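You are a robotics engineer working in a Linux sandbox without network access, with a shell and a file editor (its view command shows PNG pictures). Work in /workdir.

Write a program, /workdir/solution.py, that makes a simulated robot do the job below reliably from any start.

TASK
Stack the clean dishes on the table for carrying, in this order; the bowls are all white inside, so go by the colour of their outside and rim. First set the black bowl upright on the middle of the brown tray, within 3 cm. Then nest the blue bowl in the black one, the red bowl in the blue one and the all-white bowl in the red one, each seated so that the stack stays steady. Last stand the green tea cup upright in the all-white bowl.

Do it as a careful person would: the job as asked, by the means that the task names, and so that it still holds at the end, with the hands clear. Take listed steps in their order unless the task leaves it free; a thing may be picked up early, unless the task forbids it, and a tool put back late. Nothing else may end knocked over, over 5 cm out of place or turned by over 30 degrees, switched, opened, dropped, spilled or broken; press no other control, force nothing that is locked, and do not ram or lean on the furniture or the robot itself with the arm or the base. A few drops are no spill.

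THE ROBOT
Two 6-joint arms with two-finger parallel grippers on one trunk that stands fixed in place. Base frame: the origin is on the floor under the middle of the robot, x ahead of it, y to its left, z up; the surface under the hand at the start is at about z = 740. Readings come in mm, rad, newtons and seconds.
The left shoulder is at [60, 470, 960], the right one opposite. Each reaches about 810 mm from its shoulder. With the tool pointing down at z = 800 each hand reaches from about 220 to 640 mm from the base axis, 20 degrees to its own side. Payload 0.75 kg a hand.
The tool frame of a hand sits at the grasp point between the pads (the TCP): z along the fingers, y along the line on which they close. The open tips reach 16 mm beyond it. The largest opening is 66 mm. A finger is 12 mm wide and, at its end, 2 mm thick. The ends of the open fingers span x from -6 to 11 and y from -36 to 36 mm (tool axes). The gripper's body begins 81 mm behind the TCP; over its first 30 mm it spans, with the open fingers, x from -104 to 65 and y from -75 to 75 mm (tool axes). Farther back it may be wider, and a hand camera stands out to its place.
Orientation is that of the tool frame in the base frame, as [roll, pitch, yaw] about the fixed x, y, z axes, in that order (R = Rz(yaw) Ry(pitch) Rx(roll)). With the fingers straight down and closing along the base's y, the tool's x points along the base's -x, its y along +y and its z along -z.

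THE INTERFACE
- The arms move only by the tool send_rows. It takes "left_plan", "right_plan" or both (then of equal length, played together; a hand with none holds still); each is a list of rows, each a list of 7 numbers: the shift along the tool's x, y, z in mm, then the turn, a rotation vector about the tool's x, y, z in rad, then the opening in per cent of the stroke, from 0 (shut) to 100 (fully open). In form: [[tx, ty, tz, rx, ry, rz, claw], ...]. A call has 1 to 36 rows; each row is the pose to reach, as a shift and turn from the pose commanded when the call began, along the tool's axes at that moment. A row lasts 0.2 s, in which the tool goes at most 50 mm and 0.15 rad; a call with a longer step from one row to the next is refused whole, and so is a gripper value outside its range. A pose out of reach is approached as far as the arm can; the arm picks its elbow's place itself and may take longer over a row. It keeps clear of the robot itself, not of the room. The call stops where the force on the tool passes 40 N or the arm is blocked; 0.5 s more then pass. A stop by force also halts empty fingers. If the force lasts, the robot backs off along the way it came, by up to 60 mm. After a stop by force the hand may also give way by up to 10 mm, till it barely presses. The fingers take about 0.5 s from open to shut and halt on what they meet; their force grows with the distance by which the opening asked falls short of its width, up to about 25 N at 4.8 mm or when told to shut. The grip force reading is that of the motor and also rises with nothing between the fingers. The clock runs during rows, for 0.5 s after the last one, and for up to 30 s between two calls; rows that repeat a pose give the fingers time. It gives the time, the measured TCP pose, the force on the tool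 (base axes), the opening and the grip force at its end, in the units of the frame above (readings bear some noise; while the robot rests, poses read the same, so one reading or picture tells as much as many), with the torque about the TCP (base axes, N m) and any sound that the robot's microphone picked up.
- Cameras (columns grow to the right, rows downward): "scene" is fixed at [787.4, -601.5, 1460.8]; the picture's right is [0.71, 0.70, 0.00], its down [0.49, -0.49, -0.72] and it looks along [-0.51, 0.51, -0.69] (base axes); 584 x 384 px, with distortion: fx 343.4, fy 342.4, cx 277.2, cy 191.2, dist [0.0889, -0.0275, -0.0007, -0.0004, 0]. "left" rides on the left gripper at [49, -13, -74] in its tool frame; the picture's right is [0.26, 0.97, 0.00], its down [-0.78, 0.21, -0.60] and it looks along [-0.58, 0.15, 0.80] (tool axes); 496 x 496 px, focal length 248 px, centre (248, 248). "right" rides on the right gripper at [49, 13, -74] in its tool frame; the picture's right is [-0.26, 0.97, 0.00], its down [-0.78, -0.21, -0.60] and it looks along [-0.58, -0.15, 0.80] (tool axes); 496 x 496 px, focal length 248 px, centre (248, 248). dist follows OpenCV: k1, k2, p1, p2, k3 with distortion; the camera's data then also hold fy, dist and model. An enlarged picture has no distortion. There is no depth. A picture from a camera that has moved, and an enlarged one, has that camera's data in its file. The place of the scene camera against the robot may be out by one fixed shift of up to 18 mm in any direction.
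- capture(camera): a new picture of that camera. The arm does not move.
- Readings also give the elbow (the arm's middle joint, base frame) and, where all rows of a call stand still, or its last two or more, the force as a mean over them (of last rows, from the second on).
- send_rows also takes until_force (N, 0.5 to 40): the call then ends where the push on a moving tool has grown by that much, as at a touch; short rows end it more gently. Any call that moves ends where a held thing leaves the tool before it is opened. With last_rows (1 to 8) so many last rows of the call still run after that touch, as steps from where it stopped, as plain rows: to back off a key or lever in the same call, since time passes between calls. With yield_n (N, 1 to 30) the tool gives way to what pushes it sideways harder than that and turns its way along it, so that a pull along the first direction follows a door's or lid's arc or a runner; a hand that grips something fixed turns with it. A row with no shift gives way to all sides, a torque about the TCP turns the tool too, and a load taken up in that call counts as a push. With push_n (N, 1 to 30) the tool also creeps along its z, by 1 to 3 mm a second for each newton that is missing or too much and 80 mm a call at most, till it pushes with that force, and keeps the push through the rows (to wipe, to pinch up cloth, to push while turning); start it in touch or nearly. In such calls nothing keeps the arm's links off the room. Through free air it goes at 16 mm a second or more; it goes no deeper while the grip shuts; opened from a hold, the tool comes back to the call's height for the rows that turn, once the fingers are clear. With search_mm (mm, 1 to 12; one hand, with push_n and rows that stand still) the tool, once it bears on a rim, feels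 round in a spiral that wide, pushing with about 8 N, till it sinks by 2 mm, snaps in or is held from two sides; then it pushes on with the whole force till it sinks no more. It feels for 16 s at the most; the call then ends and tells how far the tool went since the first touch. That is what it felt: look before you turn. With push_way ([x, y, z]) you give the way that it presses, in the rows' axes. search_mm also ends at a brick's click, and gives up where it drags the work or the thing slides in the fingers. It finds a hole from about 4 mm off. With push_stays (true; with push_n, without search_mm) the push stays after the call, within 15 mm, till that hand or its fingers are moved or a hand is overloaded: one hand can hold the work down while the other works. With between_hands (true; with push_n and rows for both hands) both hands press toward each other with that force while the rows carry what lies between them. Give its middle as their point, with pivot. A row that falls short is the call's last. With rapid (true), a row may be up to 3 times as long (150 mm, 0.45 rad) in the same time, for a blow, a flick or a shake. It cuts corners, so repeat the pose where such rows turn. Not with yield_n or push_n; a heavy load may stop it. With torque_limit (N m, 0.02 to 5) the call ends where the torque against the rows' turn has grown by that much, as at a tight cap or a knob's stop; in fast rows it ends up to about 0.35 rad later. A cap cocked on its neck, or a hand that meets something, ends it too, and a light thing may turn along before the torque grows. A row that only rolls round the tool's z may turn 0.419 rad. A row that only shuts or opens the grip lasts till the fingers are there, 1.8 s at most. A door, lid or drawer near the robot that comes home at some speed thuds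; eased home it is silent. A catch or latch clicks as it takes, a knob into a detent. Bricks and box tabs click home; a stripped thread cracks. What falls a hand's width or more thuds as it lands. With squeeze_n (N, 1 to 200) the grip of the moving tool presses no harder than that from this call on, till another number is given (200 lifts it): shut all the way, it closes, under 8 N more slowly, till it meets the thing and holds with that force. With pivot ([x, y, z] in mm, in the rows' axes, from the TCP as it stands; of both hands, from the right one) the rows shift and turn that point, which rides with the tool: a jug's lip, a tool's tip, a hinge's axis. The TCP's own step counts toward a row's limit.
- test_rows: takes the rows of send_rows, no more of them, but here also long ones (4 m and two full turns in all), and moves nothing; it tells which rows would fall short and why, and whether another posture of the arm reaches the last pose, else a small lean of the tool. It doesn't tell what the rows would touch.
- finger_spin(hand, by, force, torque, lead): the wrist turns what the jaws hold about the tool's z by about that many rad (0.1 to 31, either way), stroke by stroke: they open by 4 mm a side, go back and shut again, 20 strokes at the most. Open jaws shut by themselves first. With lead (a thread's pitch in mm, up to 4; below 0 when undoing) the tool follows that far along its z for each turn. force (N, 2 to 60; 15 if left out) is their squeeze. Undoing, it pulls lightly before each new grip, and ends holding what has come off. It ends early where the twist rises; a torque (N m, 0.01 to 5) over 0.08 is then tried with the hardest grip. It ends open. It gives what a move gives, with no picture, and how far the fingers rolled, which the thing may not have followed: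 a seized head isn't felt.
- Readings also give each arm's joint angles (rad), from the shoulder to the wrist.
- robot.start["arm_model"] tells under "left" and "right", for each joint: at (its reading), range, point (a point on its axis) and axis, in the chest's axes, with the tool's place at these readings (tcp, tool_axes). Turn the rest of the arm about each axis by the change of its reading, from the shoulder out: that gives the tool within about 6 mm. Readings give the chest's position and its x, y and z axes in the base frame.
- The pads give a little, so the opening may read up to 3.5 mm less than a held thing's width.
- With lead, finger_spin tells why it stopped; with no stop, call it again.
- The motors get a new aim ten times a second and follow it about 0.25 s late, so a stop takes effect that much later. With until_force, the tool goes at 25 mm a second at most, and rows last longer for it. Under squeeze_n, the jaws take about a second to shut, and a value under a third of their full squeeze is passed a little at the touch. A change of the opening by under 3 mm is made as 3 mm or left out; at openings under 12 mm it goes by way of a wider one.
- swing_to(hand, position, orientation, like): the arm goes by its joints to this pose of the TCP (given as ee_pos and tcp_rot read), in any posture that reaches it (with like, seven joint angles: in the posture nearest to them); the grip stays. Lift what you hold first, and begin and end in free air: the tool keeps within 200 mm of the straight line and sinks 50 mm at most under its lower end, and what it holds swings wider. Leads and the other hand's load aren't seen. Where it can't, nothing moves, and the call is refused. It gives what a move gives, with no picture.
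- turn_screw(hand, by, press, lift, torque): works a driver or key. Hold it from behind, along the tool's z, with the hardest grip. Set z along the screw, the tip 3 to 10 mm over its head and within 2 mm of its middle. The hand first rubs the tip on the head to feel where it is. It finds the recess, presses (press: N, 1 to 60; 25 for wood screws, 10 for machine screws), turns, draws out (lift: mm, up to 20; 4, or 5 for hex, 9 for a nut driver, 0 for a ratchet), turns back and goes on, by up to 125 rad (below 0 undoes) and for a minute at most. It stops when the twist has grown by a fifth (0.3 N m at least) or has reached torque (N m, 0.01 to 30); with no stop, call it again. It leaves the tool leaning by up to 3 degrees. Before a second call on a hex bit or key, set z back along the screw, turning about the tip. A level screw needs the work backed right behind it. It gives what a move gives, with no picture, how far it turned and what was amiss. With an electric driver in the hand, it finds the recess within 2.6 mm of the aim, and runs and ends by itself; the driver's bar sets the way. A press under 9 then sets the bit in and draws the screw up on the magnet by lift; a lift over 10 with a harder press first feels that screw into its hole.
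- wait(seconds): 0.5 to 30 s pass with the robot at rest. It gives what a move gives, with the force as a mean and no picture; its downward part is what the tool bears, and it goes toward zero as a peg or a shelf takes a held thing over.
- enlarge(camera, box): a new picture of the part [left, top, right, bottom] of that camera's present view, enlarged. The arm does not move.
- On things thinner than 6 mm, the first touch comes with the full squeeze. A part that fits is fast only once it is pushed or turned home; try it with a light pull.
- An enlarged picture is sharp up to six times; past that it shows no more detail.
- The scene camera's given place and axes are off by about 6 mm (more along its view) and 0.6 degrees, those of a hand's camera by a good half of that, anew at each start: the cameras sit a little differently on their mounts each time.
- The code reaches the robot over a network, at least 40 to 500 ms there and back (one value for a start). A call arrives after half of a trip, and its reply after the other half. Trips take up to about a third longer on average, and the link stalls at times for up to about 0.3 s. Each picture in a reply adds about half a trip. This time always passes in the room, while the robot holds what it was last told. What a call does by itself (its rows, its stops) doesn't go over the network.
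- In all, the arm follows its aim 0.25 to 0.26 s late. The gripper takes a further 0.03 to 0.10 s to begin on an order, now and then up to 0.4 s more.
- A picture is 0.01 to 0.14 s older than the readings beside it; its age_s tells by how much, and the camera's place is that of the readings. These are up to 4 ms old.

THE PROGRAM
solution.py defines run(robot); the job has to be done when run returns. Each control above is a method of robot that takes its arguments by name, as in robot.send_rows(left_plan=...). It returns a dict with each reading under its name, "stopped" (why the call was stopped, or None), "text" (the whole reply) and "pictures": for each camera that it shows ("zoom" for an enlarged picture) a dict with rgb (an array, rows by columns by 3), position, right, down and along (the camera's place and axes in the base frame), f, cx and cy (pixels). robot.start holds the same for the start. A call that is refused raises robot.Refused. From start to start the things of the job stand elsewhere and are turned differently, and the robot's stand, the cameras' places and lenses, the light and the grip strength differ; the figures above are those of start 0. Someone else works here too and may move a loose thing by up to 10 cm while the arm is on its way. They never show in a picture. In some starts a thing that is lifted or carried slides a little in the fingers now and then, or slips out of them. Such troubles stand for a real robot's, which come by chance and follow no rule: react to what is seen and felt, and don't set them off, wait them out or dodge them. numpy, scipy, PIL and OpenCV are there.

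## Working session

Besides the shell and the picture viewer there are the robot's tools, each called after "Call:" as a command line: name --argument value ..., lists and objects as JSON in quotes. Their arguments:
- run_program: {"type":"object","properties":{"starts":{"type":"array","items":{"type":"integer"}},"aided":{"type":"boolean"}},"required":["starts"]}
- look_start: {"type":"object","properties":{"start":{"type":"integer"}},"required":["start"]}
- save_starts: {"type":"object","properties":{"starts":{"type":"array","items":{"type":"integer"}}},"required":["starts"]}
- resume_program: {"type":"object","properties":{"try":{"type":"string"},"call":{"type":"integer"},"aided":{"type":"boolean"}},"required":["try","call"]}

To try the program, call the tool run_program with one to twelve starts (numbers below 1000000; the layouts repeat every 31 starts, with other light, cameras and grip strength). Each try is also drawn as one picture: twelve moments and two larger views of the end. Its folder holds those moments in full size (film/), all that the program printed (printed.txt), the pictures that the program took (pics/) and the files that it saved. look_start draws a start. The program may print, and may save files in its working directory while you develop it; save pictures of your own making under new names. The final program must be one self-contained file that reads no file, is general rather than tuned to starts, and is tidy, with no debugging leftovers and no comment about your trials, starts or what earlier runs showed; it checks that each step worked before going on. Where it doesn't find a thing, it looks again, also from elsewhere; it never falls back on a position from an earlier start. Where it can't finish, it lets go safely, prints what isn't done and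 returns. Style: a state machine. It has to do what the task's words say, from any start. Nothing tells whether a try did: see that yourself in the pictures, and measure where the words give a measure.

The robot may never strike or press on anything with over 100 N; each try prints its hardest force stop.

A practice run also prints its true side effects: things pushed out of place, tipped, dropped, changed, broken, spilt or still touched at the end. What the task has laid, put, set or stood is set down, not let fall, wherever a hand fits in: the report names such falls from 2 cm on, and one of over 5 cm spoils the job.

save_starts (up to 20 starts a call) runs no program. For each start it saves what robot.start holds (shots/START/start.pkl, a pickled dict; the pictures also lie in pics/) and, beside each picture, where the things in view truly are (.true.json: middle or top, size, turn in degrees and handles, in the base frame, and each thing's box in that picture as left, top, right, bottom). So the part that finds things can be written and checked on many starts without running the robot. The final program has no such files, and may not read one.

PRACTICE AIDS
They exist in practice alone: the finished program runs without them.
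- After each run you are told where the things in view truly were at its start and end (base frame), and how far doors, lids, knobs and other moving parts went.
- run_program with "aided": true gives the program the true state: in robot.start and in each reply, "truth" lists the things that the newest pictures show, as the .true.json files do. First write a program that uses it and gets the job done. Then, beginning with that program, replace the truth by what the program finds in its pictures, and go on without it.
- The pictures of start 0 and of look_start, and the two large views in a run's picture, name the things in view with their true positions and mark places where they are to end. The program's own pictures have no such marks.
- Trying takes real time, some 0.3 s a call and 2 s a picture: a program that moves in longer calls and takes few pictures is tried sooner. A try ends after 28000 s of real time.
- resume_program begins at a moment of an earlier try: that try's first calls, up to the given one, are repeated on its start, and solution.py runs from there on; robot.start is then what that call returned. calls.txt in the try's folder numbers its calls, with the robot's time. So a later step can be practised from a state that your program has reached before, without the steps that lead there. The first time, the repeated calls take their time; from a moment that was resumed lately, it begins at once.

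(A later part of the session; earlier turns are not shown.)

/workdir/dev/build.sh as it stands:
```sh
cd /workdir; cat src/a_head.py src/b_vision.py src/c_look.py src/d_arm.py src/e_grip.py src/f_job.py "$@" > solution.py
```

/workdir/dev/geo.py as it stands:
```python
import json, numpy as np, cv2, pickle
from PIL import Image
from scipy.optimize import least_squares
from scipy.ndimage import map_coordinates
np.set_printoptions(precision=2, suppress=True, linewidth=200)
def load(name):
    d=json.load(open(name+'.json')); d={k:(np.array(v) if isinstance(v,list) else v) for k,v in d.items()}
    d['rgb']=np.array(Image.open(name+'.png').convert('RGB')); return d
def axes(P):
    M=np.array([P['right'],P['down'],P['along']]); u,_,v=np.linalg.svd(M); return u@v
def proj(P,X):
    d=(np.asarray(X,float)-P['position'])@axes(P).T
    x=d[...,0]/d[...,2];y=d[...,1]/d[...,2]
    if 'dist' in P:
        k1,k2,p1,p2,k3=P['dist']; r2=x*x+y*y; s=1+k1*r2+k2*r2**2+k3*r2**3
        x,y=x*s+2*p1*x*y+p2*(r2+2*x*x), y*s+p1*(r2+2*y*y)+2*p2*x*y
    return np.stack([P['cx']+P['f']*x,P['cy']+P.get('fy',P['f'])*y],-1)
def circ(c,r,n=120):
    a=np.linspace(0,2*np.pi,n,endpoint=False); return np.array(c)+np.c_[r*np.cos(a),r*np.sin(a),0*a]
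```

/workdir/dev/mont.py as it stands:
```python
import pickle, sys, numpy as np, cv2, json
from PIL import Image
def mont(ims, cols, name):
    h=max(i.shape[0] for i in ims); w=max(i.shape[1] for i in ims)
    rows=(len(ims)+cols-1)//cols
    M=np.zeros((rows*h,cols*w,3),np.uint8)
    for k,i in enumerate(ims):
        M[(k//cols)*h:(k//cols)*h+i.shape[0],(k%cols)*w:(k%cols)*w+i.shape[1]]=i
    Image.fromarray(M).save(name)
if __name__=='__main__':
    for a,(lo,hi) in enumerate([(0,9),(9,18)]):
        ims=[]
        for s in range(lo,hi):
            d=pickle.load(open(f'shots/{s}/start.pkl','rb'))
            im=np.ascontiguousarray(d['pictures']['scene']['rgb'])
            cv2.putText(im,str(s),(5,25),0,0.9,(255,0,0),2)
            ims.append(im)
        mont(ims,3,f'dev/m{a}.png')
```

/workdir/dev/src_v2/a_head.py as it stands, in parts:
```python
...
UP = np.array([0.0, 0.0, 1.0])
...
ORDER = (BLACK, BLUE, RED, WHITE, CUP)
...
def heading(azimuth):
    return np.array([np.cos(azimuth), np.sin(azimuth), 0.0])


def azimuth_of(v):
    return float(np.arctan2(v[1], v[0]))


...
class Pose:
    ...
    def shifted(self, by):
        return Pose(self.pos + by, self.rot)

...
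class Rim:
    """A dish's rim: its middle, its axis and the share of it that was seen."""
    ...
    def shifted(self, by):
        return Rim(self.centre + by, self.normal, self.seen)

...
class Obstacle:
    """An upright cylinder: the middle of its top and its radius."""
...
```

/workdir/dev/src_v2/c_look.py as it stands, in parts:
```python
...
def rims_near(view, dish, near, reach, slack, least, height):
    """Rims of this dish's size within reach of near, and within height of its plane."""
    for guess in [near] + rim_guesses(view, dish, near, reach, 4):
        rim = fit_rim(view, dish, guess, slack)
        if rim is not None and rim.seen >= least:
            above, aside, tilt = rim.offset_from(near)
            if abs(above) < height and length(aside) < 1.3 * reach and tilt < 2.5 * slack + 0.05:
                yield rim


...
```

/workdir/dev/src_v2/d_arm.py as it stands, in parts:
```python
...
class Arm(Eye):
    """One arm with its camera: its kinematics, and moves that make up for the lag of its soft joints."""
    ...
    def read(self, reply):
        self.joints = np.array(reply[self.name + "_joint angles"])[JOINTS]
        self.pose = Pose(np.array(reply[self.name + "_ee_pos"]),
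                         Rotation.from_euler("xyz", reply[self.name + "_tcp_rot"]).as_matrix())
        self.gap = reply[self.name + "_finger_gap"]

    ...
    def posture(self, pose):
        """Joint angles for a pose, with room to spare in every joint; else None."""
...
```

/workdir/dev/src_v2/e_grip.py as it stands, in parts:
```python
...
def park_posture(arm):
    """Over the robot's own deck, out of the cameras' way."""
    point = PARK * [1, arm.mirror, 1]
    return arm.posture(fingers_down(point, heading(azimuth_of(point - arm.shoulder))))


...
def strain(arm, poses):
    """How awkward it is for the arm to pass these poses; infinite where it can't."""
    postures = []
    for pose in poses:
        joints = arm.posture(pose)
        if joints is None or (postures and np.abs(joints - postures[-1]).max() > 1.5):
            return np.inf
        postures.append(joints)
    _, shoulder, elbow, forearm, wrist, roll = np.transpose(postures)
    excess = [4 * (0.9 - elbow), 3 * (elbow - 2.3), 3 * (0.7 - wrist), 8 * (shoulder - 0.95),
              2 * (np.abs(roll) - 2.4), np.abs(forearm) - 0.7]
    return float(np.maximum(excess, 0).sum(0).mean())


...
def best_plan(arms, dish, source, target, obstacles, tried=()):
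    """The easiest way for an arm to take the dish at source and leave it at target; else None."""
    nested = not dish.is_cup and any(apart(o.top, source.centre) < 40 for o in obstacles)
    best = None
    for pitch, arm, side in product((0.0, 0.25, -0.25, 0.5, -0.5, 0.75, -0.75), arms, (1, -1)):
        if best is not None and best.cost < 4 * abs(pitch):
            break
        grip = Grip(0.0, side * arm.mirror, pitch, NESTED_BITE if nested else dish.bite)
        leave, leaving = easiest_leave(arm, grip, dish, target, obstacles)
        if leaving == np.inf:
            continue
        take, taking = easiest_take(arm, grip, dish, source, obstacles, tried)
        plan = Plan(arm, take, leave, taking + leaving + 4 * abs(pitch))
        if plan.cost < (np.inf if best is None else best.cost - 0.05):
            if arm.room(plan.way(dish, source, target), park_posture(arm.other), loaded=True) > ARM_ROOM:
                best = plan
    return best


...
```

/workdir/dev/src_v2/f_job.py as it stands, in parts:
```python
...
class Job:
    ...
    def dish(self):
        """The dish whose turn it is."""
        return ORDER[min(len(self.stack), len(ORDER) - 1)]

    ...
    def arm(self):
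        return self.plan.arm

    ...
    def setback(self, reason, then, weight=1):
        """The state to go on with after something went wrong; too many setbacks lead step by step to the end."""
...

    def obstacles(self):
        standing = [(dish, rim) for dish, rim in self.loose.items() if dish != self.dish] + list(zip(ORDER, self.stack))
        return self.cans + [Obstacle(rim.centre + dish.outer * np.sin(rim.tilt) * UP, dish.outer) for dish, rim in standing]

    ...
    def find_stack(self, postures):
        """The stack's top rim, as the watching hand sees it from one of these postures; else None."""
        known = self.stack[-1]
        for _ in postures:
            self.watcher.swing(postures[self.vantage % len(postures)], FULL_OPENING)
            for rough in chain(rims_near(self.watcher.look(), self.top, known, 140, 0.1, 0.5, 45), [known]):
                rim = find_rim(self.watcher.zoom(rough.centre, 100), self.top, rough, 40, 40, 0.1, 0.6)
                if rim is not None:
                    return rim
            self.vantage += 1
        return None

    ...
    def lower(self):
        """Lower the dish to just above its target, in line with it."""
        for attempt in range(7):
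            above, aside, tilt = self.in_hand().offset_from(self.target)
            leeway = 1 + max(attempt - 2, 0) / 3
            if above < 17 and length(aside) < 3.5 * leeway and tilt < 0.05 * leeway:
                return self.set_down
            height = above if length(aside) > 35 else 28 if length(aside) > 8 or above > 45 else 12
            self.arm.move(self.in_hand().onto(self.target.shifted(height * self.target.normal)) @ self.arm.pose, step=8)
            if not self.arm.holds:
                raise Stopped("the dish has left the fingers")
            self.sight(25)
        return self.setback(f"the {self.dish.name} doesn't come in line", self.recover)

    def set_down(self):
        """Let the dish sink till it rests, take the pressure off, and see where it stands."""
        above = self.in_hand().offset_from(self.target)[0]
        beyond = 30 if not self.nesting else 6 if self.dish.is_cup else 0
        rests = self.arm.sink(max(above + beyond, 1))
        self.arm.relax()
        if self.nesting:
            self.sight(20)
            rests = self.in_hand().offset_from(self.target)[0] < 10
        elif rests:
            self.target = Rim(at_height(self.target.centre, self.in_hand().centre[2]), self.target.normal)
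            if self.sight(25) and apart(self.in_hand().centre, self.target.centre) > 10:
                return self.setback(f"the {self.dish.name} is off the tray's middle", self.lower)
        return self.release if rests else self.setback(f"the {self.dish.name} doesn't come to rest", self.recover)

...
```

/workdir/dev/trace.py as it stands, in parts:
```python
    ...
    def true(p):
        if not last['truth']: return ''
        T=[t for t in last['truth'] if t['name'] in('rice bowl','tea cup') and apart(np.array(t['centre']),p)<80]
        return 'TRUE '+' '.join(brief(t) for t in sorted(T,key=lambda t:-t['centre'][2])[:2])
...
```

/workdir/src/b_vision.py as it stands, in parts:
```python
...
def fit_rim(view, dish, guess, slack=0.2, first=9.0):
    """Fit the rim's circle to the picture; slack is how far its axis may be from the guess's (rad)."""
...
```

View /workdir/dev/m.png

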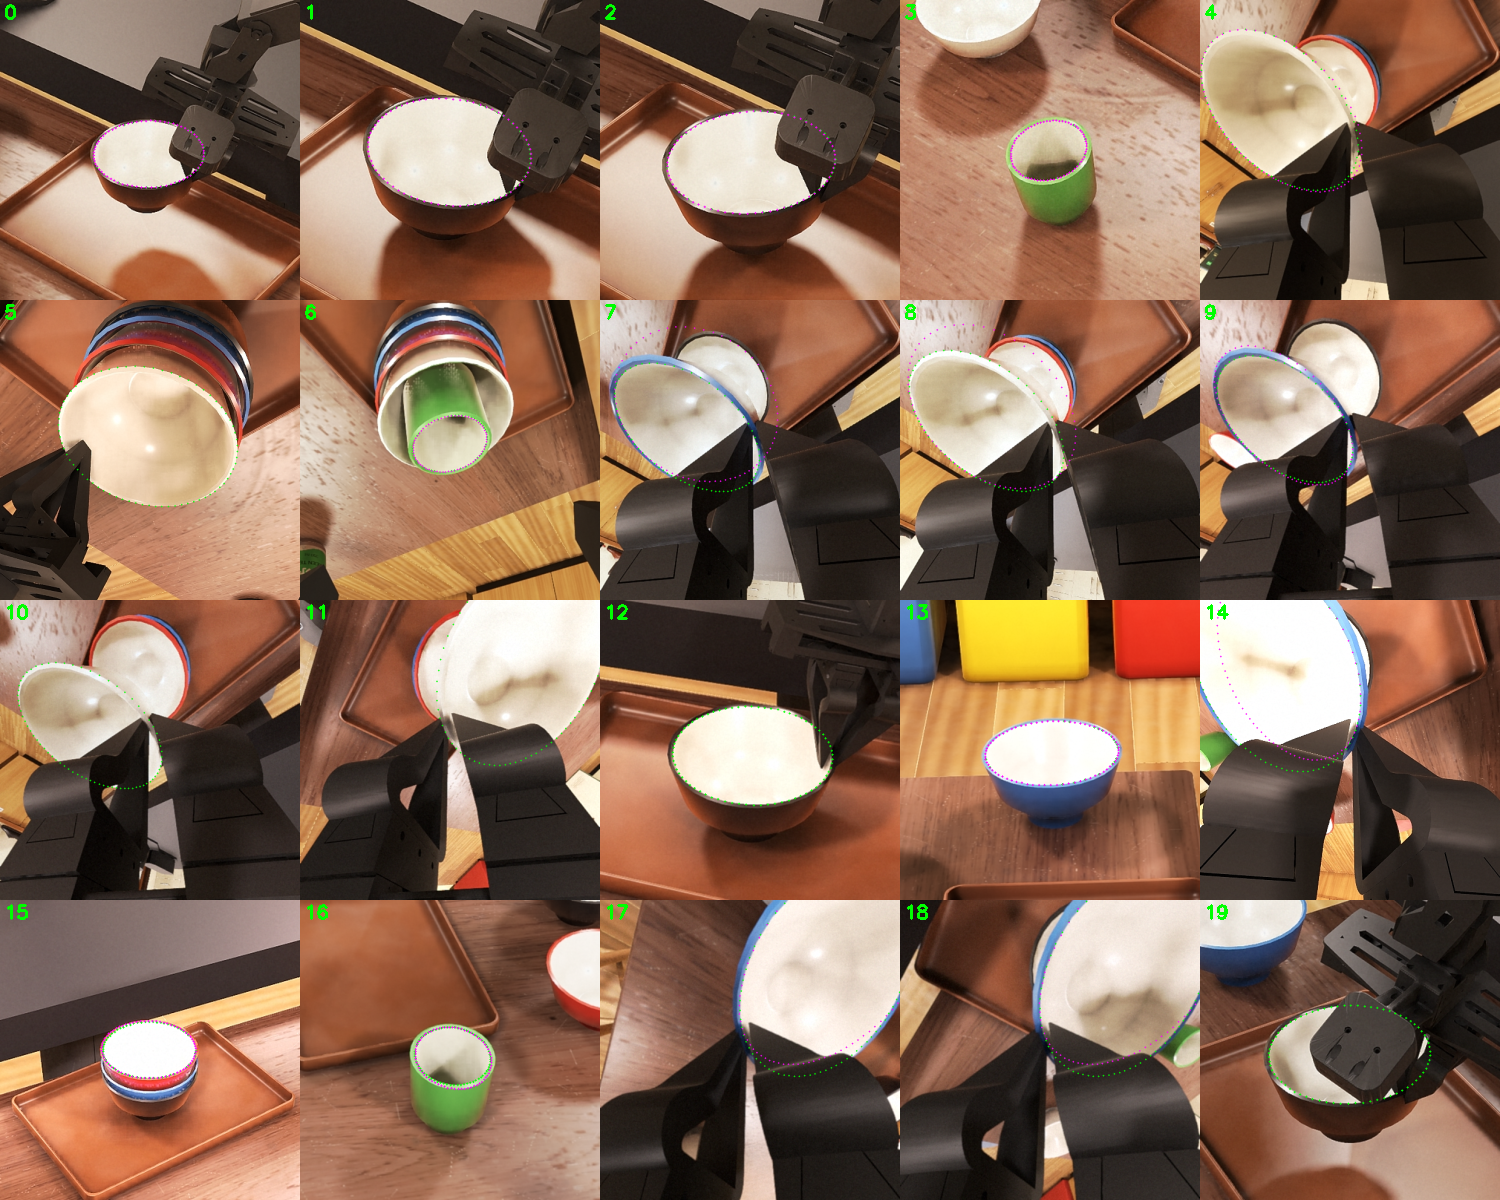

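```bash
cd /workdir && grep -n -A45 "^CHOOSE" runs/019_start108/trace.txt | awk -F'[-:]' '1' | sed -n '/green/,$p' | cut -c1-200 | sed -n '/ green \(left\|right\)/,$p' | cut -d- -f2- | head -90
```

```text
    green left az 110/120 f1 p0.25 c1.2 tray [327.7  24.9 760. ] cans [] shift [  0.    0.  -15.7]
WATCH #188 t266
   #191 find_stack white [310.   2. 865.] d[ 0.  1. -2.] n4.1 s0.92  TRUE [310   2 836]t1y-6 [310   2 818]t1y-83
REACH #191 t273
   #193 reach green [531.  52. 818.] d[-12. -18.   6.] n2.0 s0.93  TRUE [530  62 778]t0y11
STRADDLE #193 t279
   #195 straddle green [529.  56. 818.] d[-3.  4. -0.] n2.3 s0.83 togo [ 5.8 -0.9 20.8] TRUE [530  62 778]t0y11
   #197 straddle green [529.  57. 817.] d[-0.  1. -0.] n2.6 s0.77 togo [-1.1 -0.3  0.5] TRUE [530  62 778]t0y11
PINCH #197 t284
   F [-4.   3.9  4. ] gap 4.6 z 815.2
LIFT #198 t286
   #200 feel_dish green [527.  59. 826.] d[-1.  1.  2.] n1.7 s0.62 gap 4.5 bite 17.3 [ 4.9 30.2 -0. ] [ 14.1   3.2 -55.4] TRUE [528  63 785]t1y11
CARRY #200 t288
   !! stopped 201 stopped in row 5 (left hand): the held thing left the tool; the commanded pose is now the measured one | 
   SETBACK a move was stopped (stopped in row 5 (left hand): the held thing left the tool; the commanded pose is now the measured one)
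RECOVER #201 t291
SURVEY #203 t295
   #216 stack_fault white [325.  14. 867.] d[-0. -0.  0.] n1.1 s0.84  TRUE [310   2 836]t1y-6 [310   2 818]t1y-83
SEARCH #216 t303
   #218 lying green at [528.  58. 800.] [] 5.8s TRUE [548  37 771]t87y12
   #220 lying green at [540. 110. 800.] [] 6.3s TRUE [548  37 771]t87y12
   #222 lying green at [ 540. -110.  800.] [] 4.1s TRUE 
   #224 lying green at [540. 330. 800.] [] 2.0s TRUE 
   #226 lying green at [ 540. -330.  800.] [] 1.6s TRUE 
   #228 lying green at [330. 110. 800.] [] 1.8s TRUE 
   #230 lying green at [ 330. -110.  800.] [] 1.7s TRUE 
   #232 lying green at [330. 330. 800.] [] 1.8s TRUE 
   #234 lying green at [ 330. -330.  800.] [] 1.7s TRUE 
   #237 lying green at [528.  58. 800.] [] 5.3s TRUE [548  37 771]t87y12
   #240 lying green at [528.  58. 800.] [] 5.3s TRUE [548  37 771]t87y12
   #243 lying green at [528.  58. 800.] [] 5.1s TRUE [548  37 771]t87y12
   #247 lying green at [528.  58. 800.] ['[551.   8. 777.] n[ 28. -96.   3.] s0.65', '[550.   8. 778.] n[-50.  83.  25.] s0.69'] 4.9s TRUE [548  37 771]t87y12
   #251 lying green at [540. 110. 800.] [] 4.3s TRUE [548  37 771]t87y12
   #255 lying green at [ 540. -110.  800.] [] 3.3s TRUE 
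   #259 lying green at [540. 330. 800.] [] 1.7s TRUE 
   #262 lying green at [540. 330. 800.] [] 2.0s TRUE 
   #265 lying green at [540. 330. 800.] [] 1.9s TRUE 
   #271 lying green at [ 540. -330.  800.] [] 1.9s TRUE 
   #274 lying green at [ 540. -330.  800.] [] 1.7s TRUE 
   #277 lying green at [ 540. -330.  800.] ['[525.  -0. 764.] n[ 29. -96.   6.] s0.97'] 1.1s TRUE [548  37 771]t87y12
197:CHOOSE #278 t485
    green right az -165/-60 f-1 p0.75 c13.8 tray [327.7  24.9 760. ] cans [] shift [  0.    0.  -15.7]
REACH #278 t485
   #281 reach green [551.   5. 774.] d[25.  5. 10.] n86.5 s0.89  TRUE [548  37 771]t87y12
STRADDLE #281 t494
   #283 straddle green [552.   2. 773.] d[ 2. -3. -0.] n85.6 s0.61 togo [-3.2 -3.  26.4] TRUE [548  37 771]t87y12
   #285 straddle green [559.  -2. 773.] d[ 6. -4. -0.] n85.1 s0.45 togo [66.4 16.4 51.9] TRUE [549  34 771]t87y12
   SETBACK a move was stopped (out of reach)
RECOVER #285 t499
SURVEY #287 t504
   #299 stack_fault white [325.  14. 867.] d[0. 0. 0.] n1.2 s0.84  TRUE [310   2 836]t1y-6 [310   2 818]t1y-83
SEARCH #299 t509
   #301 lying green at [525.  -0. 800.] [] 5.8s TRUE [549  34 771]t87y12
   #303 lying green at [540. 110. 800.] [] 6.3s TRUE [549  34 771]t87y12
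   #305 lying green at [ 540. -110.  800.] [] 3.8s TRUE 
   #307 lying green at [540. 330. 800.] [] 2.0s TRUE 
   #309 lying green at [ 540. -330.  800.] [] 1.7s TRUE 
   #311 lying green at [330. 110. 800.] [] 1.8s TRUE 
   #313 lying green at [ 330. -110.  800.] [] 1.7s TRUE 
   #315 lying green at [330. 330. 800.] [] 1.9s TRUE 
   #317 lying green at [ 330. -330.  800.] [] 1.9s TRUE 
   #320 lying green at [525.  -0. 800.] [] 5.2s TRUE [549  34 771]t87y12
   #323 lying green at [525.  -0. 800.] ['[547.   7. 778.] n[-62.  69.  37.] s0.71', '[548.   5. 778.] n[ 28. -96.   3.] s0.67'] 2.6s TRUE [549  34 771]t87y12
   #326 lying green at [525.  -0. 800.] ['[546.  -5. 773.] n[ 28. -96.   5.] s1.00'] 0.2s TRUE [549  34 771]t87y12
221:CHOOSE #327 t577
   SETBACK no hand can carry the green tea cup
    green right az -165/-60 f-1 p0.75 c13.8 tray [327.7  24.9 760. ] cans [] shift [  0.    0.  -15.7]
SURVEY #327 t577
   #338 stack_fault white [325.  14. 867.] d[0. 0. 0.] n1.2 s0.85  TRUE [310   2 836]t1y-6 [310   2 818]t1y-83
SEARCH #338 t577
   #340 lying green at [546.  -5. 800.] [] 7.1s TRUE [549  34 771]t87y12
   #342 lying green at [540. 110. 800.] [] 7.5s TRUE [549  34 771]t87y12
   #344 lying green at [ 540. -110.  800.] [] 4.3s TRUE 
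   #346 lying green at [540. 330. 800.] [] 2.3s TRUE 
   #348 lying green at [ 540. -330.  800.] [] 2.0s TRUE 
   #350 lying green at [330. 110. 800.] [] 2.2s TRUE 
   #352 lying green at [ 330. -110.  800.] [] 1.9s TRUE 
   #354 lying green at [330. 330. 800.] [] 2.2s TRUE 
   #356 lying green at [ 330. -330.  800.] [] 1.9s TRUE 
   #359 lying green at [546.  -5. 800.] ['[548.   6. 775.] n[-61.  67.  42.] s0.77', '[549.   4. 774.] n[ 29. -96.   4.] s0.74'] 0.3s TRUE [549  34 771]t87y12
   #363 lying green at [546.  -5. 800.] [] 5.7s TRUE [549  34 771]t87y12
   #367 lying green at [540. 110. 800.] [] 4.9s TRUE [549  34 771]t87y12
   #371 lying green at [ 540. -110.  800.] [] 3.6s TRUE 
   #375 lying green at [540. 330. 800.] [] 2.0s TRUE 
   #378 lying green at [540. 330. 800.] [] 2.5s TRUE 
   #381 lying green at [540. 330. 800.] [] 2.0s TRUE 
   #387 lying green at [ 540. -330.  800.] [] 2.1s TRUE 
   #390 lying green at [ 540. -330.  800.] [] 1.8s TRUE 
   #393 lying green at [ 540. -330.  800.] ['[526.  -3. 764.] n[ 27. -96.   7.] s0.94'] 1.1s TRUE [549  34 771]t87y12
246:CHOOSE #394 t755
```

```bash
cd /workdir && sed -n '/ green \(left\|right\)/,$p' runs/019_start97/trace.txt | cut -c1-200 | head -48; tail -42 runs/019_start97/forces.txt | awk '{printf "%s %s F %s %s %s  j %s %s %s %s %s %s n%s\n",$1,$2,$3,$4,$5,$6,$7,$8,$9,$10,$11,$13}' | head -24
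```

```text
    green left az 144/120 f1 p0.00 c0.3 tray [302.1  53.2 760. ] cans [array([744., 240., 862.])] shift [ 0.   0.  -0.3]
WATCH #165 t264
   #168 find_stack white [320.  24. 845.] d[ 0.  1. -2.] n3.3 s0.93  TRUE [326  43 831]t1y67 [326  43 818]t1y67
REACH #168 t271
   #170 reach green [575. 107. 815.] d[23. -5.  2.] n3.2 s0.93  TRUE [576 104 778]t0y-89
STRADDLE #170 t277
   #172 straddle green [576. 105. 815.] d[ 1. -2. -0.] n1.9 s0.76 togo [ 0.1  1.9 30.1] TRUE [576 104 778]t0y-89
   #174 straddle green [576. 104. 815.] d[ 0. -1. -0.] n1.5 s0.70 togo [  0.7   4.4 -12.1] TRUE [576 104 778]t0y-89
   #176 straddle green [576. 105. 815.] d[-0.  0. -0.] n1.7 s0.74 togo [ 0.1  1.1 -1.6] TRUE [576 104 778]t0y-89
PINCH #176 t285
   F [-6.5  3.6 -0.9] gap 3.2 z 813.7
LIFT #177 t288
   #179 feel_dish green [573. 107. 830.] d[-2.  1.  0.] n3.1 s0.56 gap 3.2 bite 19.8 [ 4.5 30.6 -2. ] [  0.4   3.4 -57.2] TRUE [573 107 792]t1y-89
CARRY #179 t289
   !! stopped 180 stopped in row 3 (left hand): the force on the tool passed its limit at 40 N (the readings are from after the stop); the commanded pose is now the measured one | 
   SETBACK a move was stopped (stopped in row 3 (left hand): the force on the tool passed its limit at 40 N (the readings are from after the stop); the commanded pose is now the measured one)
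RECOVER #180 t291
   #182 feel_dish green [568. 111. 851.] d[-0.  0.  0.] n4.4 s0.60 gap 3.2 bite 19.9 [ 4.5 30.5 -2. ] [  0.2   3.5 -57.2] TRUE [567 111 813]t2y-90
CARRY #182 t293
   !! stopped 183 stopped in row 3 (left hand): the force on the tool passed its limit at 40 N (the readings are from after the stop); the commanded pose is now the measured one | 
   SETBACK a move was stopped (stopped in row 3 (left hand): the force on the tool passed its limit at 40 N (the readings are from after the stop); the commanded pose is now the measured one)
RECOVER #183 t295
   #185 feel_dish green [567. 111. 875.] d[ 0. -0. -0.] n3.9 s0.62 gap 3.2 bite 19.5 [ 4.5 30.7 -1.8] [  0.2   3.3 -57.2] TRUE [566 111 838]t2y-89
CARRY #185 t297
   !! stopped 186 stopped in row 4 (left hand): the force on the tool passed its limit at 40 N (the readings are from after the stop); the commanded pose is now the measured one | 
   SETBACK a move was stopped (stopped in row 4 (left hand): the force on the tool passed its limit at 40 N (the readings are from after the stop); the commanded pose is now the measured one)
RECOVER #186 t300
   #188 feel_dish green [564. 114. 873.] d[-0.  0.  0.] n4.8 s0.60 gap 3.2 bite 19.7 [ 4.5 30.7 -1.9] [  0.3   3.6 -57.2] TRUE [562 114 835]t3y-89
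CARRY #188 t302
   !! stopped 189 stopped in row 3 (left hand): the force on the tool passed its limit at 40 N (the readings are from after the stop); the commanded pose is now the measured one | 
   SETBACK a move was stopped (stopped in row 3 (left hand): the force on the tool passed its limit at 40 N (the readings are from after the stop); the commanded pose is now the measured one)
RECOVER #189 t304
   #191 feel_dish green [560. 115. 875.] d[-0. -0.  0.] n5.0 s0.60 gap 3.2 bite 19.8 [ 4.5 30.7 -1.9] [  0.4   3.6 -57.2] TRUE [559 116 838]t3y-89
CARRY #191 t306
   !! stopped 192 stopped in row 4 (left hand): the force on the tool passed its limit at 40 N (the readings are from after the stop); the commanded pose is now the measured one | 
   SETBACK a move was stopped (stopped in row 4 (left hand): the force on the tool passed its limit at 40 N (the readings are from after the stop); the commanded pose is now the measured one)
RECOVER #192 t308
   #194 feel_dish green [557. 118. 871.] d[-0.  0.  0.] n5.2 s0.59 gap 3.2 bite 19.9 [ 4.5 30.6 -1.9] [  0.2   3.7 -57.2] TRUE [556 118 833]t3y-90
CARRY #194 t310
   #196 feel_dish green [320.  30. 960.] d[ 0. -0. -0.] n2.1 s0.64 gap 3.2 bite 19.1 [ 4.4 30.9 -1.5] [  0.2   3.1 -57.2] TRUE [319  28 922]t1y-113 [326  43 831]t1y67
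AIM #196 t315
   #198 sight green [320.  14. 943.] d[ -4. -23.   4.] n3.4 s0.74 above 73.7 aside [ -4.3 -14. ] tilt 2.0 F [ 13.2 -22.1   1.5] TRUE [318  28 922]t1y-113 [326  43 831]t1y67
LOWER #198 t315
   #200 sight green [325.  29. 899.] d[1. 1. 0.] n3.1 s0.82 above 29.9 aside [2.4 3. ] tilt 0.4 F [ 12.1 -18.7  -1.1] TRUE [326  44 878]t1y-114 [326  43 831]t1y67
   #202 sight green [319.  24. 886.] d[-0.  1. -0.] n4.1 s0.80 above 17.0 aside [-2.5 -1.2] tilt 0.9 F [ 3.9 -4.2  5.6] TRUE [321  38 865]t2y-113 [326  43 831]t1y67
SET_DOWN #202 t322
   #210 sight green [321.  26. 871.] d[-0.  0.  1.] n4.6 s0.80 above 1.7 aside [0.2 1.6] tilt 2.3 F [ 10.  -14.    2.9] TRUE [325  41 850]t3y-113 [326  41 831]t1y67
   F [ 10.  -14.    2.9] gap 3.2 z 883.8
149 right F 1.6 3.5 3.9  j 1.103 0.496 1.511 -0.086 0.887 -1.562 n5
151 right F 1.7 3.5 5.7  j 1.103 0.499 1.52 -0.086 0.876 -1.562 n3
152 right F -6.3 -12.2 0.9  j 1.1 0.506 1.52 -0.086 0.867 -1.559 n3
153 right F -5.9 -12.1 2.2  j 1.103 0.511 1.52 -0.086 0.86 -1.56 n3
154 right F 3.4 5.4 -1.6  j 1.103 0.511 1.52 -0.086 0.86 -1.56 n2
156 right F 0.9 1.1 -3.0  j 1.103 0.511 1.52 -0.086 0.864 -1.56 n5
157 right F 3.8 9.1 -6.5  j 1.108 0.45 1.527 -0.073 0.937 -1.562 n7
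158 right F -1.4 -1.6 -9.6  j 1.108 0.396 1.438 -0.072 1.08 -1.574 n7
159 right F 4.1 14.0 2.5  j 1.382 -0.314 2.037 -0.003 1.391 -0.002 n19
161 left F -0.5 13.0 -7.7  j 1.382 -0.297 2.044 -0.007 1.391 -0.003 n13
166 right F -6.6 -9.5 -5.3  j 1.031 -0.288 1.909 0.211 0.93 -0.225 n12
169 left F -23.0 17.0 -5.0  j 0.635 0.826 0.696 0.017 1.573 -1.576 n20
171 left F -22.4 15.3 0.7  j 0.628 1.157 0.351 -0.016 1.634 -1.581 n10
173 left F 13.1 -9.5 -0.4  j 0.628 1.138 0.534 -0.014 1.47 -1.574 n5
175 left F 18.5 -12.9 -4.0  j 0.628 1.14 0.496 -0.014 1.496 -1.576 n4
177 left F -6.5 3.6 -0.9  j 0.627 1.138 0.496 -0.01 1.496 -1.574 n5
178 left F 12.3 -8.8 -8.5  j 0.627 1.133 0.459 -0.012 1.545 -1.574 n5
180 left F -30.5 21.6 -3.4  j 0.627 1.101 0.499 -0.014 1.531 -1.574 n22
181 left F -20.9 14.3 -5.1  j 0.627 1.108 0.435 -0.012 1.614 -1.58 n6
183 left F -29.5 20.9 -3.4  j 0.63 1.04 0.592 -0.017 1.51 -1.574 n19
184 left F -20.7 14.0 -3.2  j 0.628 1.086 0.398 -0.016 1.667 -1.576 n6
186 left F -28.5 21.1 -3.6  j 0.628 1.052 0.578 -0.016 1.536 -1.576 n20
187 left F -9.8 6.9 0.0  j 0.628 1.059 0.454 -0.016 1.648 -1.576 n6
189 left F -30.2 21.3 -2.3  j 0.63 1.012 0.634 -0.017 1.515 -1.573 n20
```

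```bash
cd /workdir/dev && cat > t32.py <<'EOF'
from lib import *
D=[]
for f in glob.glob('/workdir/runs/01[3489]*/forces.txt'):
    for l in open(f):
        w=l.split(); D.append([float(x) for x in w[2:12]])
D=np.array(D); F=np.linalg.norm(D[:,:3],axis=1); e=D[:,5]
for a in np.arange(.3,2.4,.15):
    m=(e>=a)&(e<a+.15)
    if m.any(): print('%.2f n%4d p50 %.0f p90 %.0f max %.0f'%(a,m.sum(),*np.percentile(F[m],[50,90,100])))
EOF
python t32.py; cat t9.py; grep -h "force on the tool" ../runs/01[3489]*/trace.txt | cut -c1-70; grep -l "force on the tool" ../runs/01[3489]*/trace.txt
```

```text
0.30 n   5 p50 25 p90 27 max 27
0.45 n  19 p50 33 p90 36 max 38
0.60 n  56 p50 28 p90 34 max 37
0.75 n  77 p50 21 p90 30 max 34
0.90 n  94 p50 15 p90 27 max 31
1.05 n 102 p50 15 p90 25 max 29
1.20 n 305 p50 14 p90 23 max 28
1.35 n 311 p50 11 p90 23 max 28
1.50 n 336 p50 10 p90 18 max 24
1.65 n 281 p50 10 p90 16 max 21
1.80 n 318 p50 8 p90 15 max 18
1.95 n 609 p50 12 p90 15 max 17
2.10 n 297 p50 8 p90 13 max 17
2.25 n  76 p50 11 p90 13 max 15
2.40 n  10 p50 7 p90 11 max 13
from lib import *
import time
class R: pass
r=R(); r.start=pickle.load(open('/workdir/shots/0/start.pkl','rb')); arms=[]; arms+=[Arm(r,h,arms) for h in('left','right')]
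def dip(a,j0,j1):
    P=[a.forward(j0+s*(j1-j0))[0] for s in np.linspace(0,1,21)]; z=[(p.pos+16*p.rot[:,2])[2] for p in P]
    return min(z)-min(z[0],z[-1]), min(z)
print([park_posture(a) for a in arms])
for s in range(20):
    T=json.load(open(f'/workdir/shots/{s}/pics/000_scene.true.json'))['things']; tray=[t for t in T if 'tray' in t['name']][0]; T.remove(tray)
    obs=[Obstacle(np.r_[t['centre'][:2],t['foot_top_z'][1]],t['size'][0]/2) for t in T]; o=[]; t0=time.time()
    top=np.r_[tray['centre'][:2],820]; W=[watch_postures(a,top) for a in arms]
    for k,d in enumerate(ORDER):
        src=Rim(obs[k].top,UP); tg=Rim(np.r_[tray['centre'][:2],744+17*k+d.height],UP); ob=obs[k+1:]+[Obstacle(tg.centre-UP*17,58)]*(k>0)
        p=best_plan(arms,d,src,tg,ob)
        if not p: o.append('NONE'); continue
        a=p.arm
        for b in arms: b.joints=park_posture(b)
        way=p.way(d,src,tg); rooms=[int(a.room(way,j,True)) for j in W[arms.index(a.other)]]
        pre=a.posture(p.take.pose(d,src,STANDOFF)); dd=min(dip(a,j,pre)[0] for j in [park_posture(a)]+W[arms.index(a)][:1])
        a.joints=a.posture(p.take.pose(d,src)); a.pose=a.forward(a.joints)[0]; held=src.through(a.pose.inverse())
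        over=Rim(at_height(tg.centre,carry_height(d,tg.centre,ob)),UP)
        P=carry_path(a,d,held,UP,a.posture_near(p.leave.pose(d,over)),ob); j=a.joints; miss=0
        for q in P: j,m=a.solve(q,j); miss=max(miss,m)
        o.append('%s p%.2f %s'%(a.name[0],p.take.pitch,rooms if k else int(a.room(way,None,True))))
    print(s,[len(w) for w in W],' | '.join(o),'%.1fs'%(time.time()-t0))
   !! stopped 180 stopped in row 3 (left hand): the force on the tool 
   SETBACK a move was stopped (stopped in row 3 (left hand): the force
   !! stopped 183 stopped in row 3 (left hand): the force on the tool 
   SETBACK a move was stopped (stopped in row 3 (left hand): the force
   !! stopped 186 stopped in row 4 (left hand): the force on the tool 
   SETBACK a move was stopped (stopped in row 4 (left hand): the force
   !! stopped 189 stopped in row 3 (left hand): the force on the tool 
   SETBACK a move was stopped (stopped in row 3 (left hand): the force
   !! stopped 192 stopped in row 4 (left hand): the force on the tool 
   SETBACK a move was stopped (stopped in row 4 (left hand): the force
../runs/019_start97/trace.txt
```

```bash
cd /workdir/dev && cat > t33.py <<'EOF'
from lib import *
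import time
class R: pass
r=R(); r.start=pickle.load(open('/workdir/shots/0/start.pkl','rb')); arms=[]; arms+=[Arm(r,h,arms) for h in('left','right')]
for b in arms: b.joints=park_posture(b)
def mk(w,e0):
    def strain(arm, poses):
        postures = []
        for pose in poses:
            joints = arm.posture(pose)
            if joints is None or (postures and np.abs(joints - postures[-1]).max() > 1.5): return np.inf
            postures.append(joints)
        _, shoulder, elbow, forearm, wrist, roll = np.transpose(postures)
        excess = [w * (e0 - elbow), 3 * (elbow - 2.3), 3 * (0.7 - wrist), 8 * (shoulder - 0.95), 2 * (np.abs(roll) - 2.4), np.abs(forearm) - 0.7]
        return float(np.maximum(excess, 0).sum(0).mean())
    return strain
for w,e0 in((4,.9),(6,1.1),(8,1.15)):
  strain=mk(w,e0); E=[]
  for s in range(20):
    T=json.load(open(f'/workdir/shots/{s}/pics/000_scene.true.json'))['things']; tray=[t for t in T if 'tray' in t['name']][0]; T.remove(tray)
    obs=[Obstacle(np.r_[t['centre'][:2],t['foot_top_z'][1]],t['size'][0]/2) for t in T]
    for k,d in enumerate(ORDER):
        src=Rim(obs[k].top,UP); tg=Rim(np.r_[tray['centre'][:2],744+17*k+d.height],UP); ob=obs[k+1:]+[Obstacle(tg.centre-UP*17,58)]*(k>0)
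        p=best_plan(arms,d,src,tg,ob); a=p.arm
        far=src.shifted(25*heading(azimuth_of(src.centre-a.shoulder))); j=a.posture(p.take.pose(d,far))
        E.append([k,p.take.pitch,a.posture(p.take.pose(d,src))[2],0 if j is None else j[2],p.cost])
  E=np.array(E); print(w,e0,'pitched',[(E[E[:,0]==k,1]!=0).sum() for k in range(5)],'max',np.abs(E[:,1]).max(),'\n elbow',np.sort(E[:,2])[:12],'\n far',np.sort(E[:,3])[:12],'\n cost',np.sort(E[:,4])[-8:])
EOF
python t33.py
```

```text
4 0.9 pitched [np.int64(0), np.int64(0), np.int64(0), np.int64(1), np.int64(16)] max 0.5 
 elbow [0.73 0.79 0.8  0.81 0.81 0.86 0.87 0.88 0.91 0.93 0.96 0.97] 
 far [0.   0.   0.   0.   0.   0.52 0.55 0.56 0.61 0.65 0.7  0.71] 
 cost [2.17 2.17 2.18 2.2  2.28 2.82 3.04 3.24]
6 1.1 pitched [np.int64(0), np.int64(0), np.int64(0), np.int64(1), np.int64(16)] max 0.5 
 elbow [0.73 0.79 0.8  0.81 0.81 0.86 0.87 0.88 0.91 0.93 0.96 0.97] 
 far [0.   0.   0.   0.   0.   0.52 0.55 0.56 0.61 0.65 0.7  0.71] 
 cost [2.17 2.17 2.18 2.2  2.28 2.82 3.04 3.24]
8 1.15 pitched [np.int64(0), np.int64(0), np.int64(0), np.int64(1), np.int64(16)] max 0.5 
 elbow [0.73 0.79 0.8  0.81 0.81 0.86 0.87 0.88 0.91 0.93 0.96 0.97] 
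 far [0.   0.   0.   0.   0.   0.52 0.55 0.56 0.61 0.65 0.7  0.71] 
 cost [2.17 2.17 2.18 2.2  2.28 2.82 3.04 3.24]
```

```bash
cd /workdir/dev && sed -i 's/^  strain=mk(w,e0); E=\[\]/  import lib; lib.strain=mk(w,e0); E=[]/; s/in((4,.9),(6,1.1),(8,1.15))/in((6,1.1),(8,1.15),(6,1.25))/; s/\[(E\[E\[:,0\]==k,1\]!=0).sum() for/[int((E[E[:,0]==k,1]!=0).sum()) for/' t33.py && python t33.py
```

```text
6 1.1 pitched [0, 0, 0, 1, 18] max 0.75 
 elbow [0.91 0.96 0.97 0.97 0.98 0.99 1.01 1.03 1.04 1.05 1.05 1.06] 
 far [0.61 0.7  0.71 0.71 0.73 0.74 0.77 0.79 0.8  0.82 0.82 0.83] 
 cost [2.44 2.47 2.52 2.76 3.07 3.62 3.75 4.83]
8 1.15 pitched [0, 0, 0, 1, 19] max 0.75 
 elbow [0.91 0.96 1.03 1.04 1.05 1.06 1.06 1.08 1.11 1.12 1.13 1.13] 
 far [0.61 0.7  0.79 0.8  0.82 0.83 0.83 0.86 0.9  0.91 0.93 0.93] 
 cost [2.73 2.8  2.84 3.21 3.6  3.85 4.07 5.19]
6 1.25 pitched [0, 0, 0, 1, 19] max 0.75 
 elbow [0.91 0.96 1.03 1.04 1.05 1.06 1.06 1.08 1.11 1.12 1.16 1.19] 
 far [0.61 0.7  0.79 0.8  0.82 0.83 0.83 0.86 0.9  0.91 0.96 1.  ] 
 cost [3.01 3.04 3.07 3.38 3.77 4.2  4.35 5.97]
```

```bash
cd /workdir/dev && sed -i "s/in((6,1.1),(8,1.15),(6,1.25))/in((4,.9),(6,1.0),(5,1.1),(6,1.1))/; s/'max',np.abs(E\[:,1\]).max()/'cup',np.abs(E[E[:,0]==4,1])/" t33.py && python t33.py | grep -v cost
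```

```text
4 0.9 pitched [0, 0, 0, 1, 16] cup [0.   0.   0.5  0.5  0.25 0.25 0.25 0.25 0.5  0.25 0.5  0.   0.   0.25 0.5  0.25 0.25 0.5  0.5  0.5 ] 
 elbow [0.73 0.79 0.8  0.81 0.81 0.86 0.87 0.88 0.91 0.93 0.96 0.97] 
 far [0.   0.   0.   0.   0.   0.52 0.55 0.56 0.61 0.65 0.7  0.71] 
6 1.0 pitched [0, 0, 0, 1, 18] cup [0.25 0.   0.5  0.5  0.25 0.25 0.25 0.25 0.5  0.5  0.5  0.   0.25 0.5  0.5  0.25 0.25 0.5  0.5  0.75] 
 elbow [0.81 0.91 0.93 0.93 0.93 0.96 0.97 0.97 0.98 0.99 0.99 1.  ] 
 far [0.   0.61 0.65 0.65 0.65 0.7  0.71 0.71 0.73 0.74 0.75 0.75] 
5 1.1 pitched [0, 0, 0, 1, 18] cup [0.25 0.   0.5  0.5  0.5  0.5  0.25 0.25 0.5  0.5  0.5  0.   0.25 0.5  0.5  0.25 0.25 0.5  0.5  0.75] 
 elbow [0.81 0.91 0.93 0.96 0.97 0.97 0.98 0.99 1.   1.01 1.03 1.04] 
 far [0.   0.61 0.65 0.7  0.71 0.71 0.73 0.74 0.75 0.77 0.79 0.8 ] 
6 1.1 pitched [0, 0, 0, 1, 18] cup [0.25 0.   0.5  0.5  0.5  0.5  0.25 0.25 0.5  0.5  0.75 0.   0.25 0.5  0.5  0.25 0.5  0.5  0.5  0.75] 
 elbow [0.91 0.96 0.97 0.97 0.98 0.99 1.01 1.03 1.04 1.05 1.05 1.06] 
 far [0.61 0.7  0.71 0.71 0.73 0.74 0.77 0.79 0.8  0.82 0.82 0.83] 
```

```bash
cd /workdir && python - <<'EOF'
p='src/c_look.py'; s=open(p).read()
s=s.replace('''        rim = fit_rim(view, dish, guess, slack)
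        if rim is not None and rim.seen >= least:
''','''        rim = fit_rim(view, dish, guess, slack)
        if rim is not None and least / 2 < rim.seen < 0.85:
            rim = max(rim, fit_rim(view, dish, rim, slack, 6.0) or rim, key=lambda rim: rim.seen)
        if rim is not None and rim.seen >= least:
''')
open(p,'w').write(s)
p='src/e_grip.py'; s=open(p).read()
s=s.replace("excess = [4 * (0.9 - elbow)","excess = [6 * (1.0 - elbow)")
s=s.replace('''    for pitch, arm, side in product((0.0, 0.25, -0.25, 0.5, -0.5, 0.75, -0.75), arms, (1, -1)):''','''    for pitch, arm, side in product(sorted(np.arange(-5, 6) * 0.15, key=abs), arms, (1, -1)):''')
open(p,'w').write(s)
EOF
cd dev; export OMP_NUM_THREADS=1 OPENBLAS_NUM_THREADS=1; sed -i "s/in((4,.9),(6,1.0),(5,1.1),(6,1.1))/in((6,1.0),)/" t33.py && time python t33.py; timeout 500 python reg.py B A | head -10
```

```text
6 1.0 pitched [0, 0, 0, 1, 18] cup [0.3  0.   0.45 0.45 0.3  0.3  0.3  0.3  0.6  0.3  0.6  0.   0.3  0.3  0.45 0.3  0.3  0.45 0.45 0.6 ] 
 elbow [0.87 0.89 0.89 0.94 0.94 0.94 0.95 0.96 0.97 0.99 0.99 0.99] 
 far [0.   0.55 0.58 0.66 0.67 0.67 0.68 0.7  0.71 0.74 0.74 0.74] 
 cost [2.2  2.24 2.3  2.58 2.62 2.83 3.19 3.57]
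B
  check        n 162 none   0 >3mm   1 >8mm   0 seen 0.91 p5 0.85
  feel_dish    n 484 none   2 >3mm   4 >8mm   3 seen 0.56 p5 0.32
  find_dishes  n 240 none   0 >3mm   1 >8mm   0 seen 0.92 p5 0.80
  find_stack   n 146 none   0 >3mm   0 >8mm   0 seen 0.91 p5 0.86
  reach        n 256 none   0 >3mm   0 >8mm   0 seen 0.89 p5 0.77
  sight        n 804 none   4 >3mm   2 >8mm   1 seen 0.81 p5 0.69
  stack_fault  n 162 none   0 >3mm   0 >8mm   0 seen 0.85 p5 0.67
  straddle     n 560 none   0 >3mm   0 >8mm   0 seen 0.69 p5 0.45
  watch        n  64 none   0 >3mm   0 >8mm   0 seen 0.91 p5 0.88
real	0m41.583s
user	0m41.360s
sys	0m0.128s
```

```bash
cd /workdir && python - <<'EOF'
p='src/f_job.py'; s=open(p).read()
s=s.replace('''    def obstacles(self):''','''    def doubt(self, reason):
        """A setback over the stack, after which a watching hand finds it anew from elsewhere."""
        if self.nesting:
            self.goal, self.vantage = None, self.vantage + 1
        return self.setback(reason, self.recover, 2)

    def obstacles(self):''')
s=s.replace('''                self.vantage += 1
                return self.setback(f"the {self.dish.name} isn't to be seen over the stack", self.step_aside, 2)''','''                return self.doubt(f"the {self.dish.name} isn't to be seen over the stack")''')
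s=s.replace('''        return self.setback(f"the {self.dish.name} doesn't come in line", self.recover)''','''        return self.doubt(f"the {self.dish.name} doesn't come in line")''')
s=s.replace('''self.setback(f"the {self.dish.name} doesn't come to rest", self.recover)''','''self.doubt(f"the {self.dish.name} doesn't come to rest")''')
open(p,'w').write(s)
EOF
sh dev/build.sh dev/trace.py; python -c "import ast;ast.parse(open('solution.py').read())"
```

```text
(no output)
```

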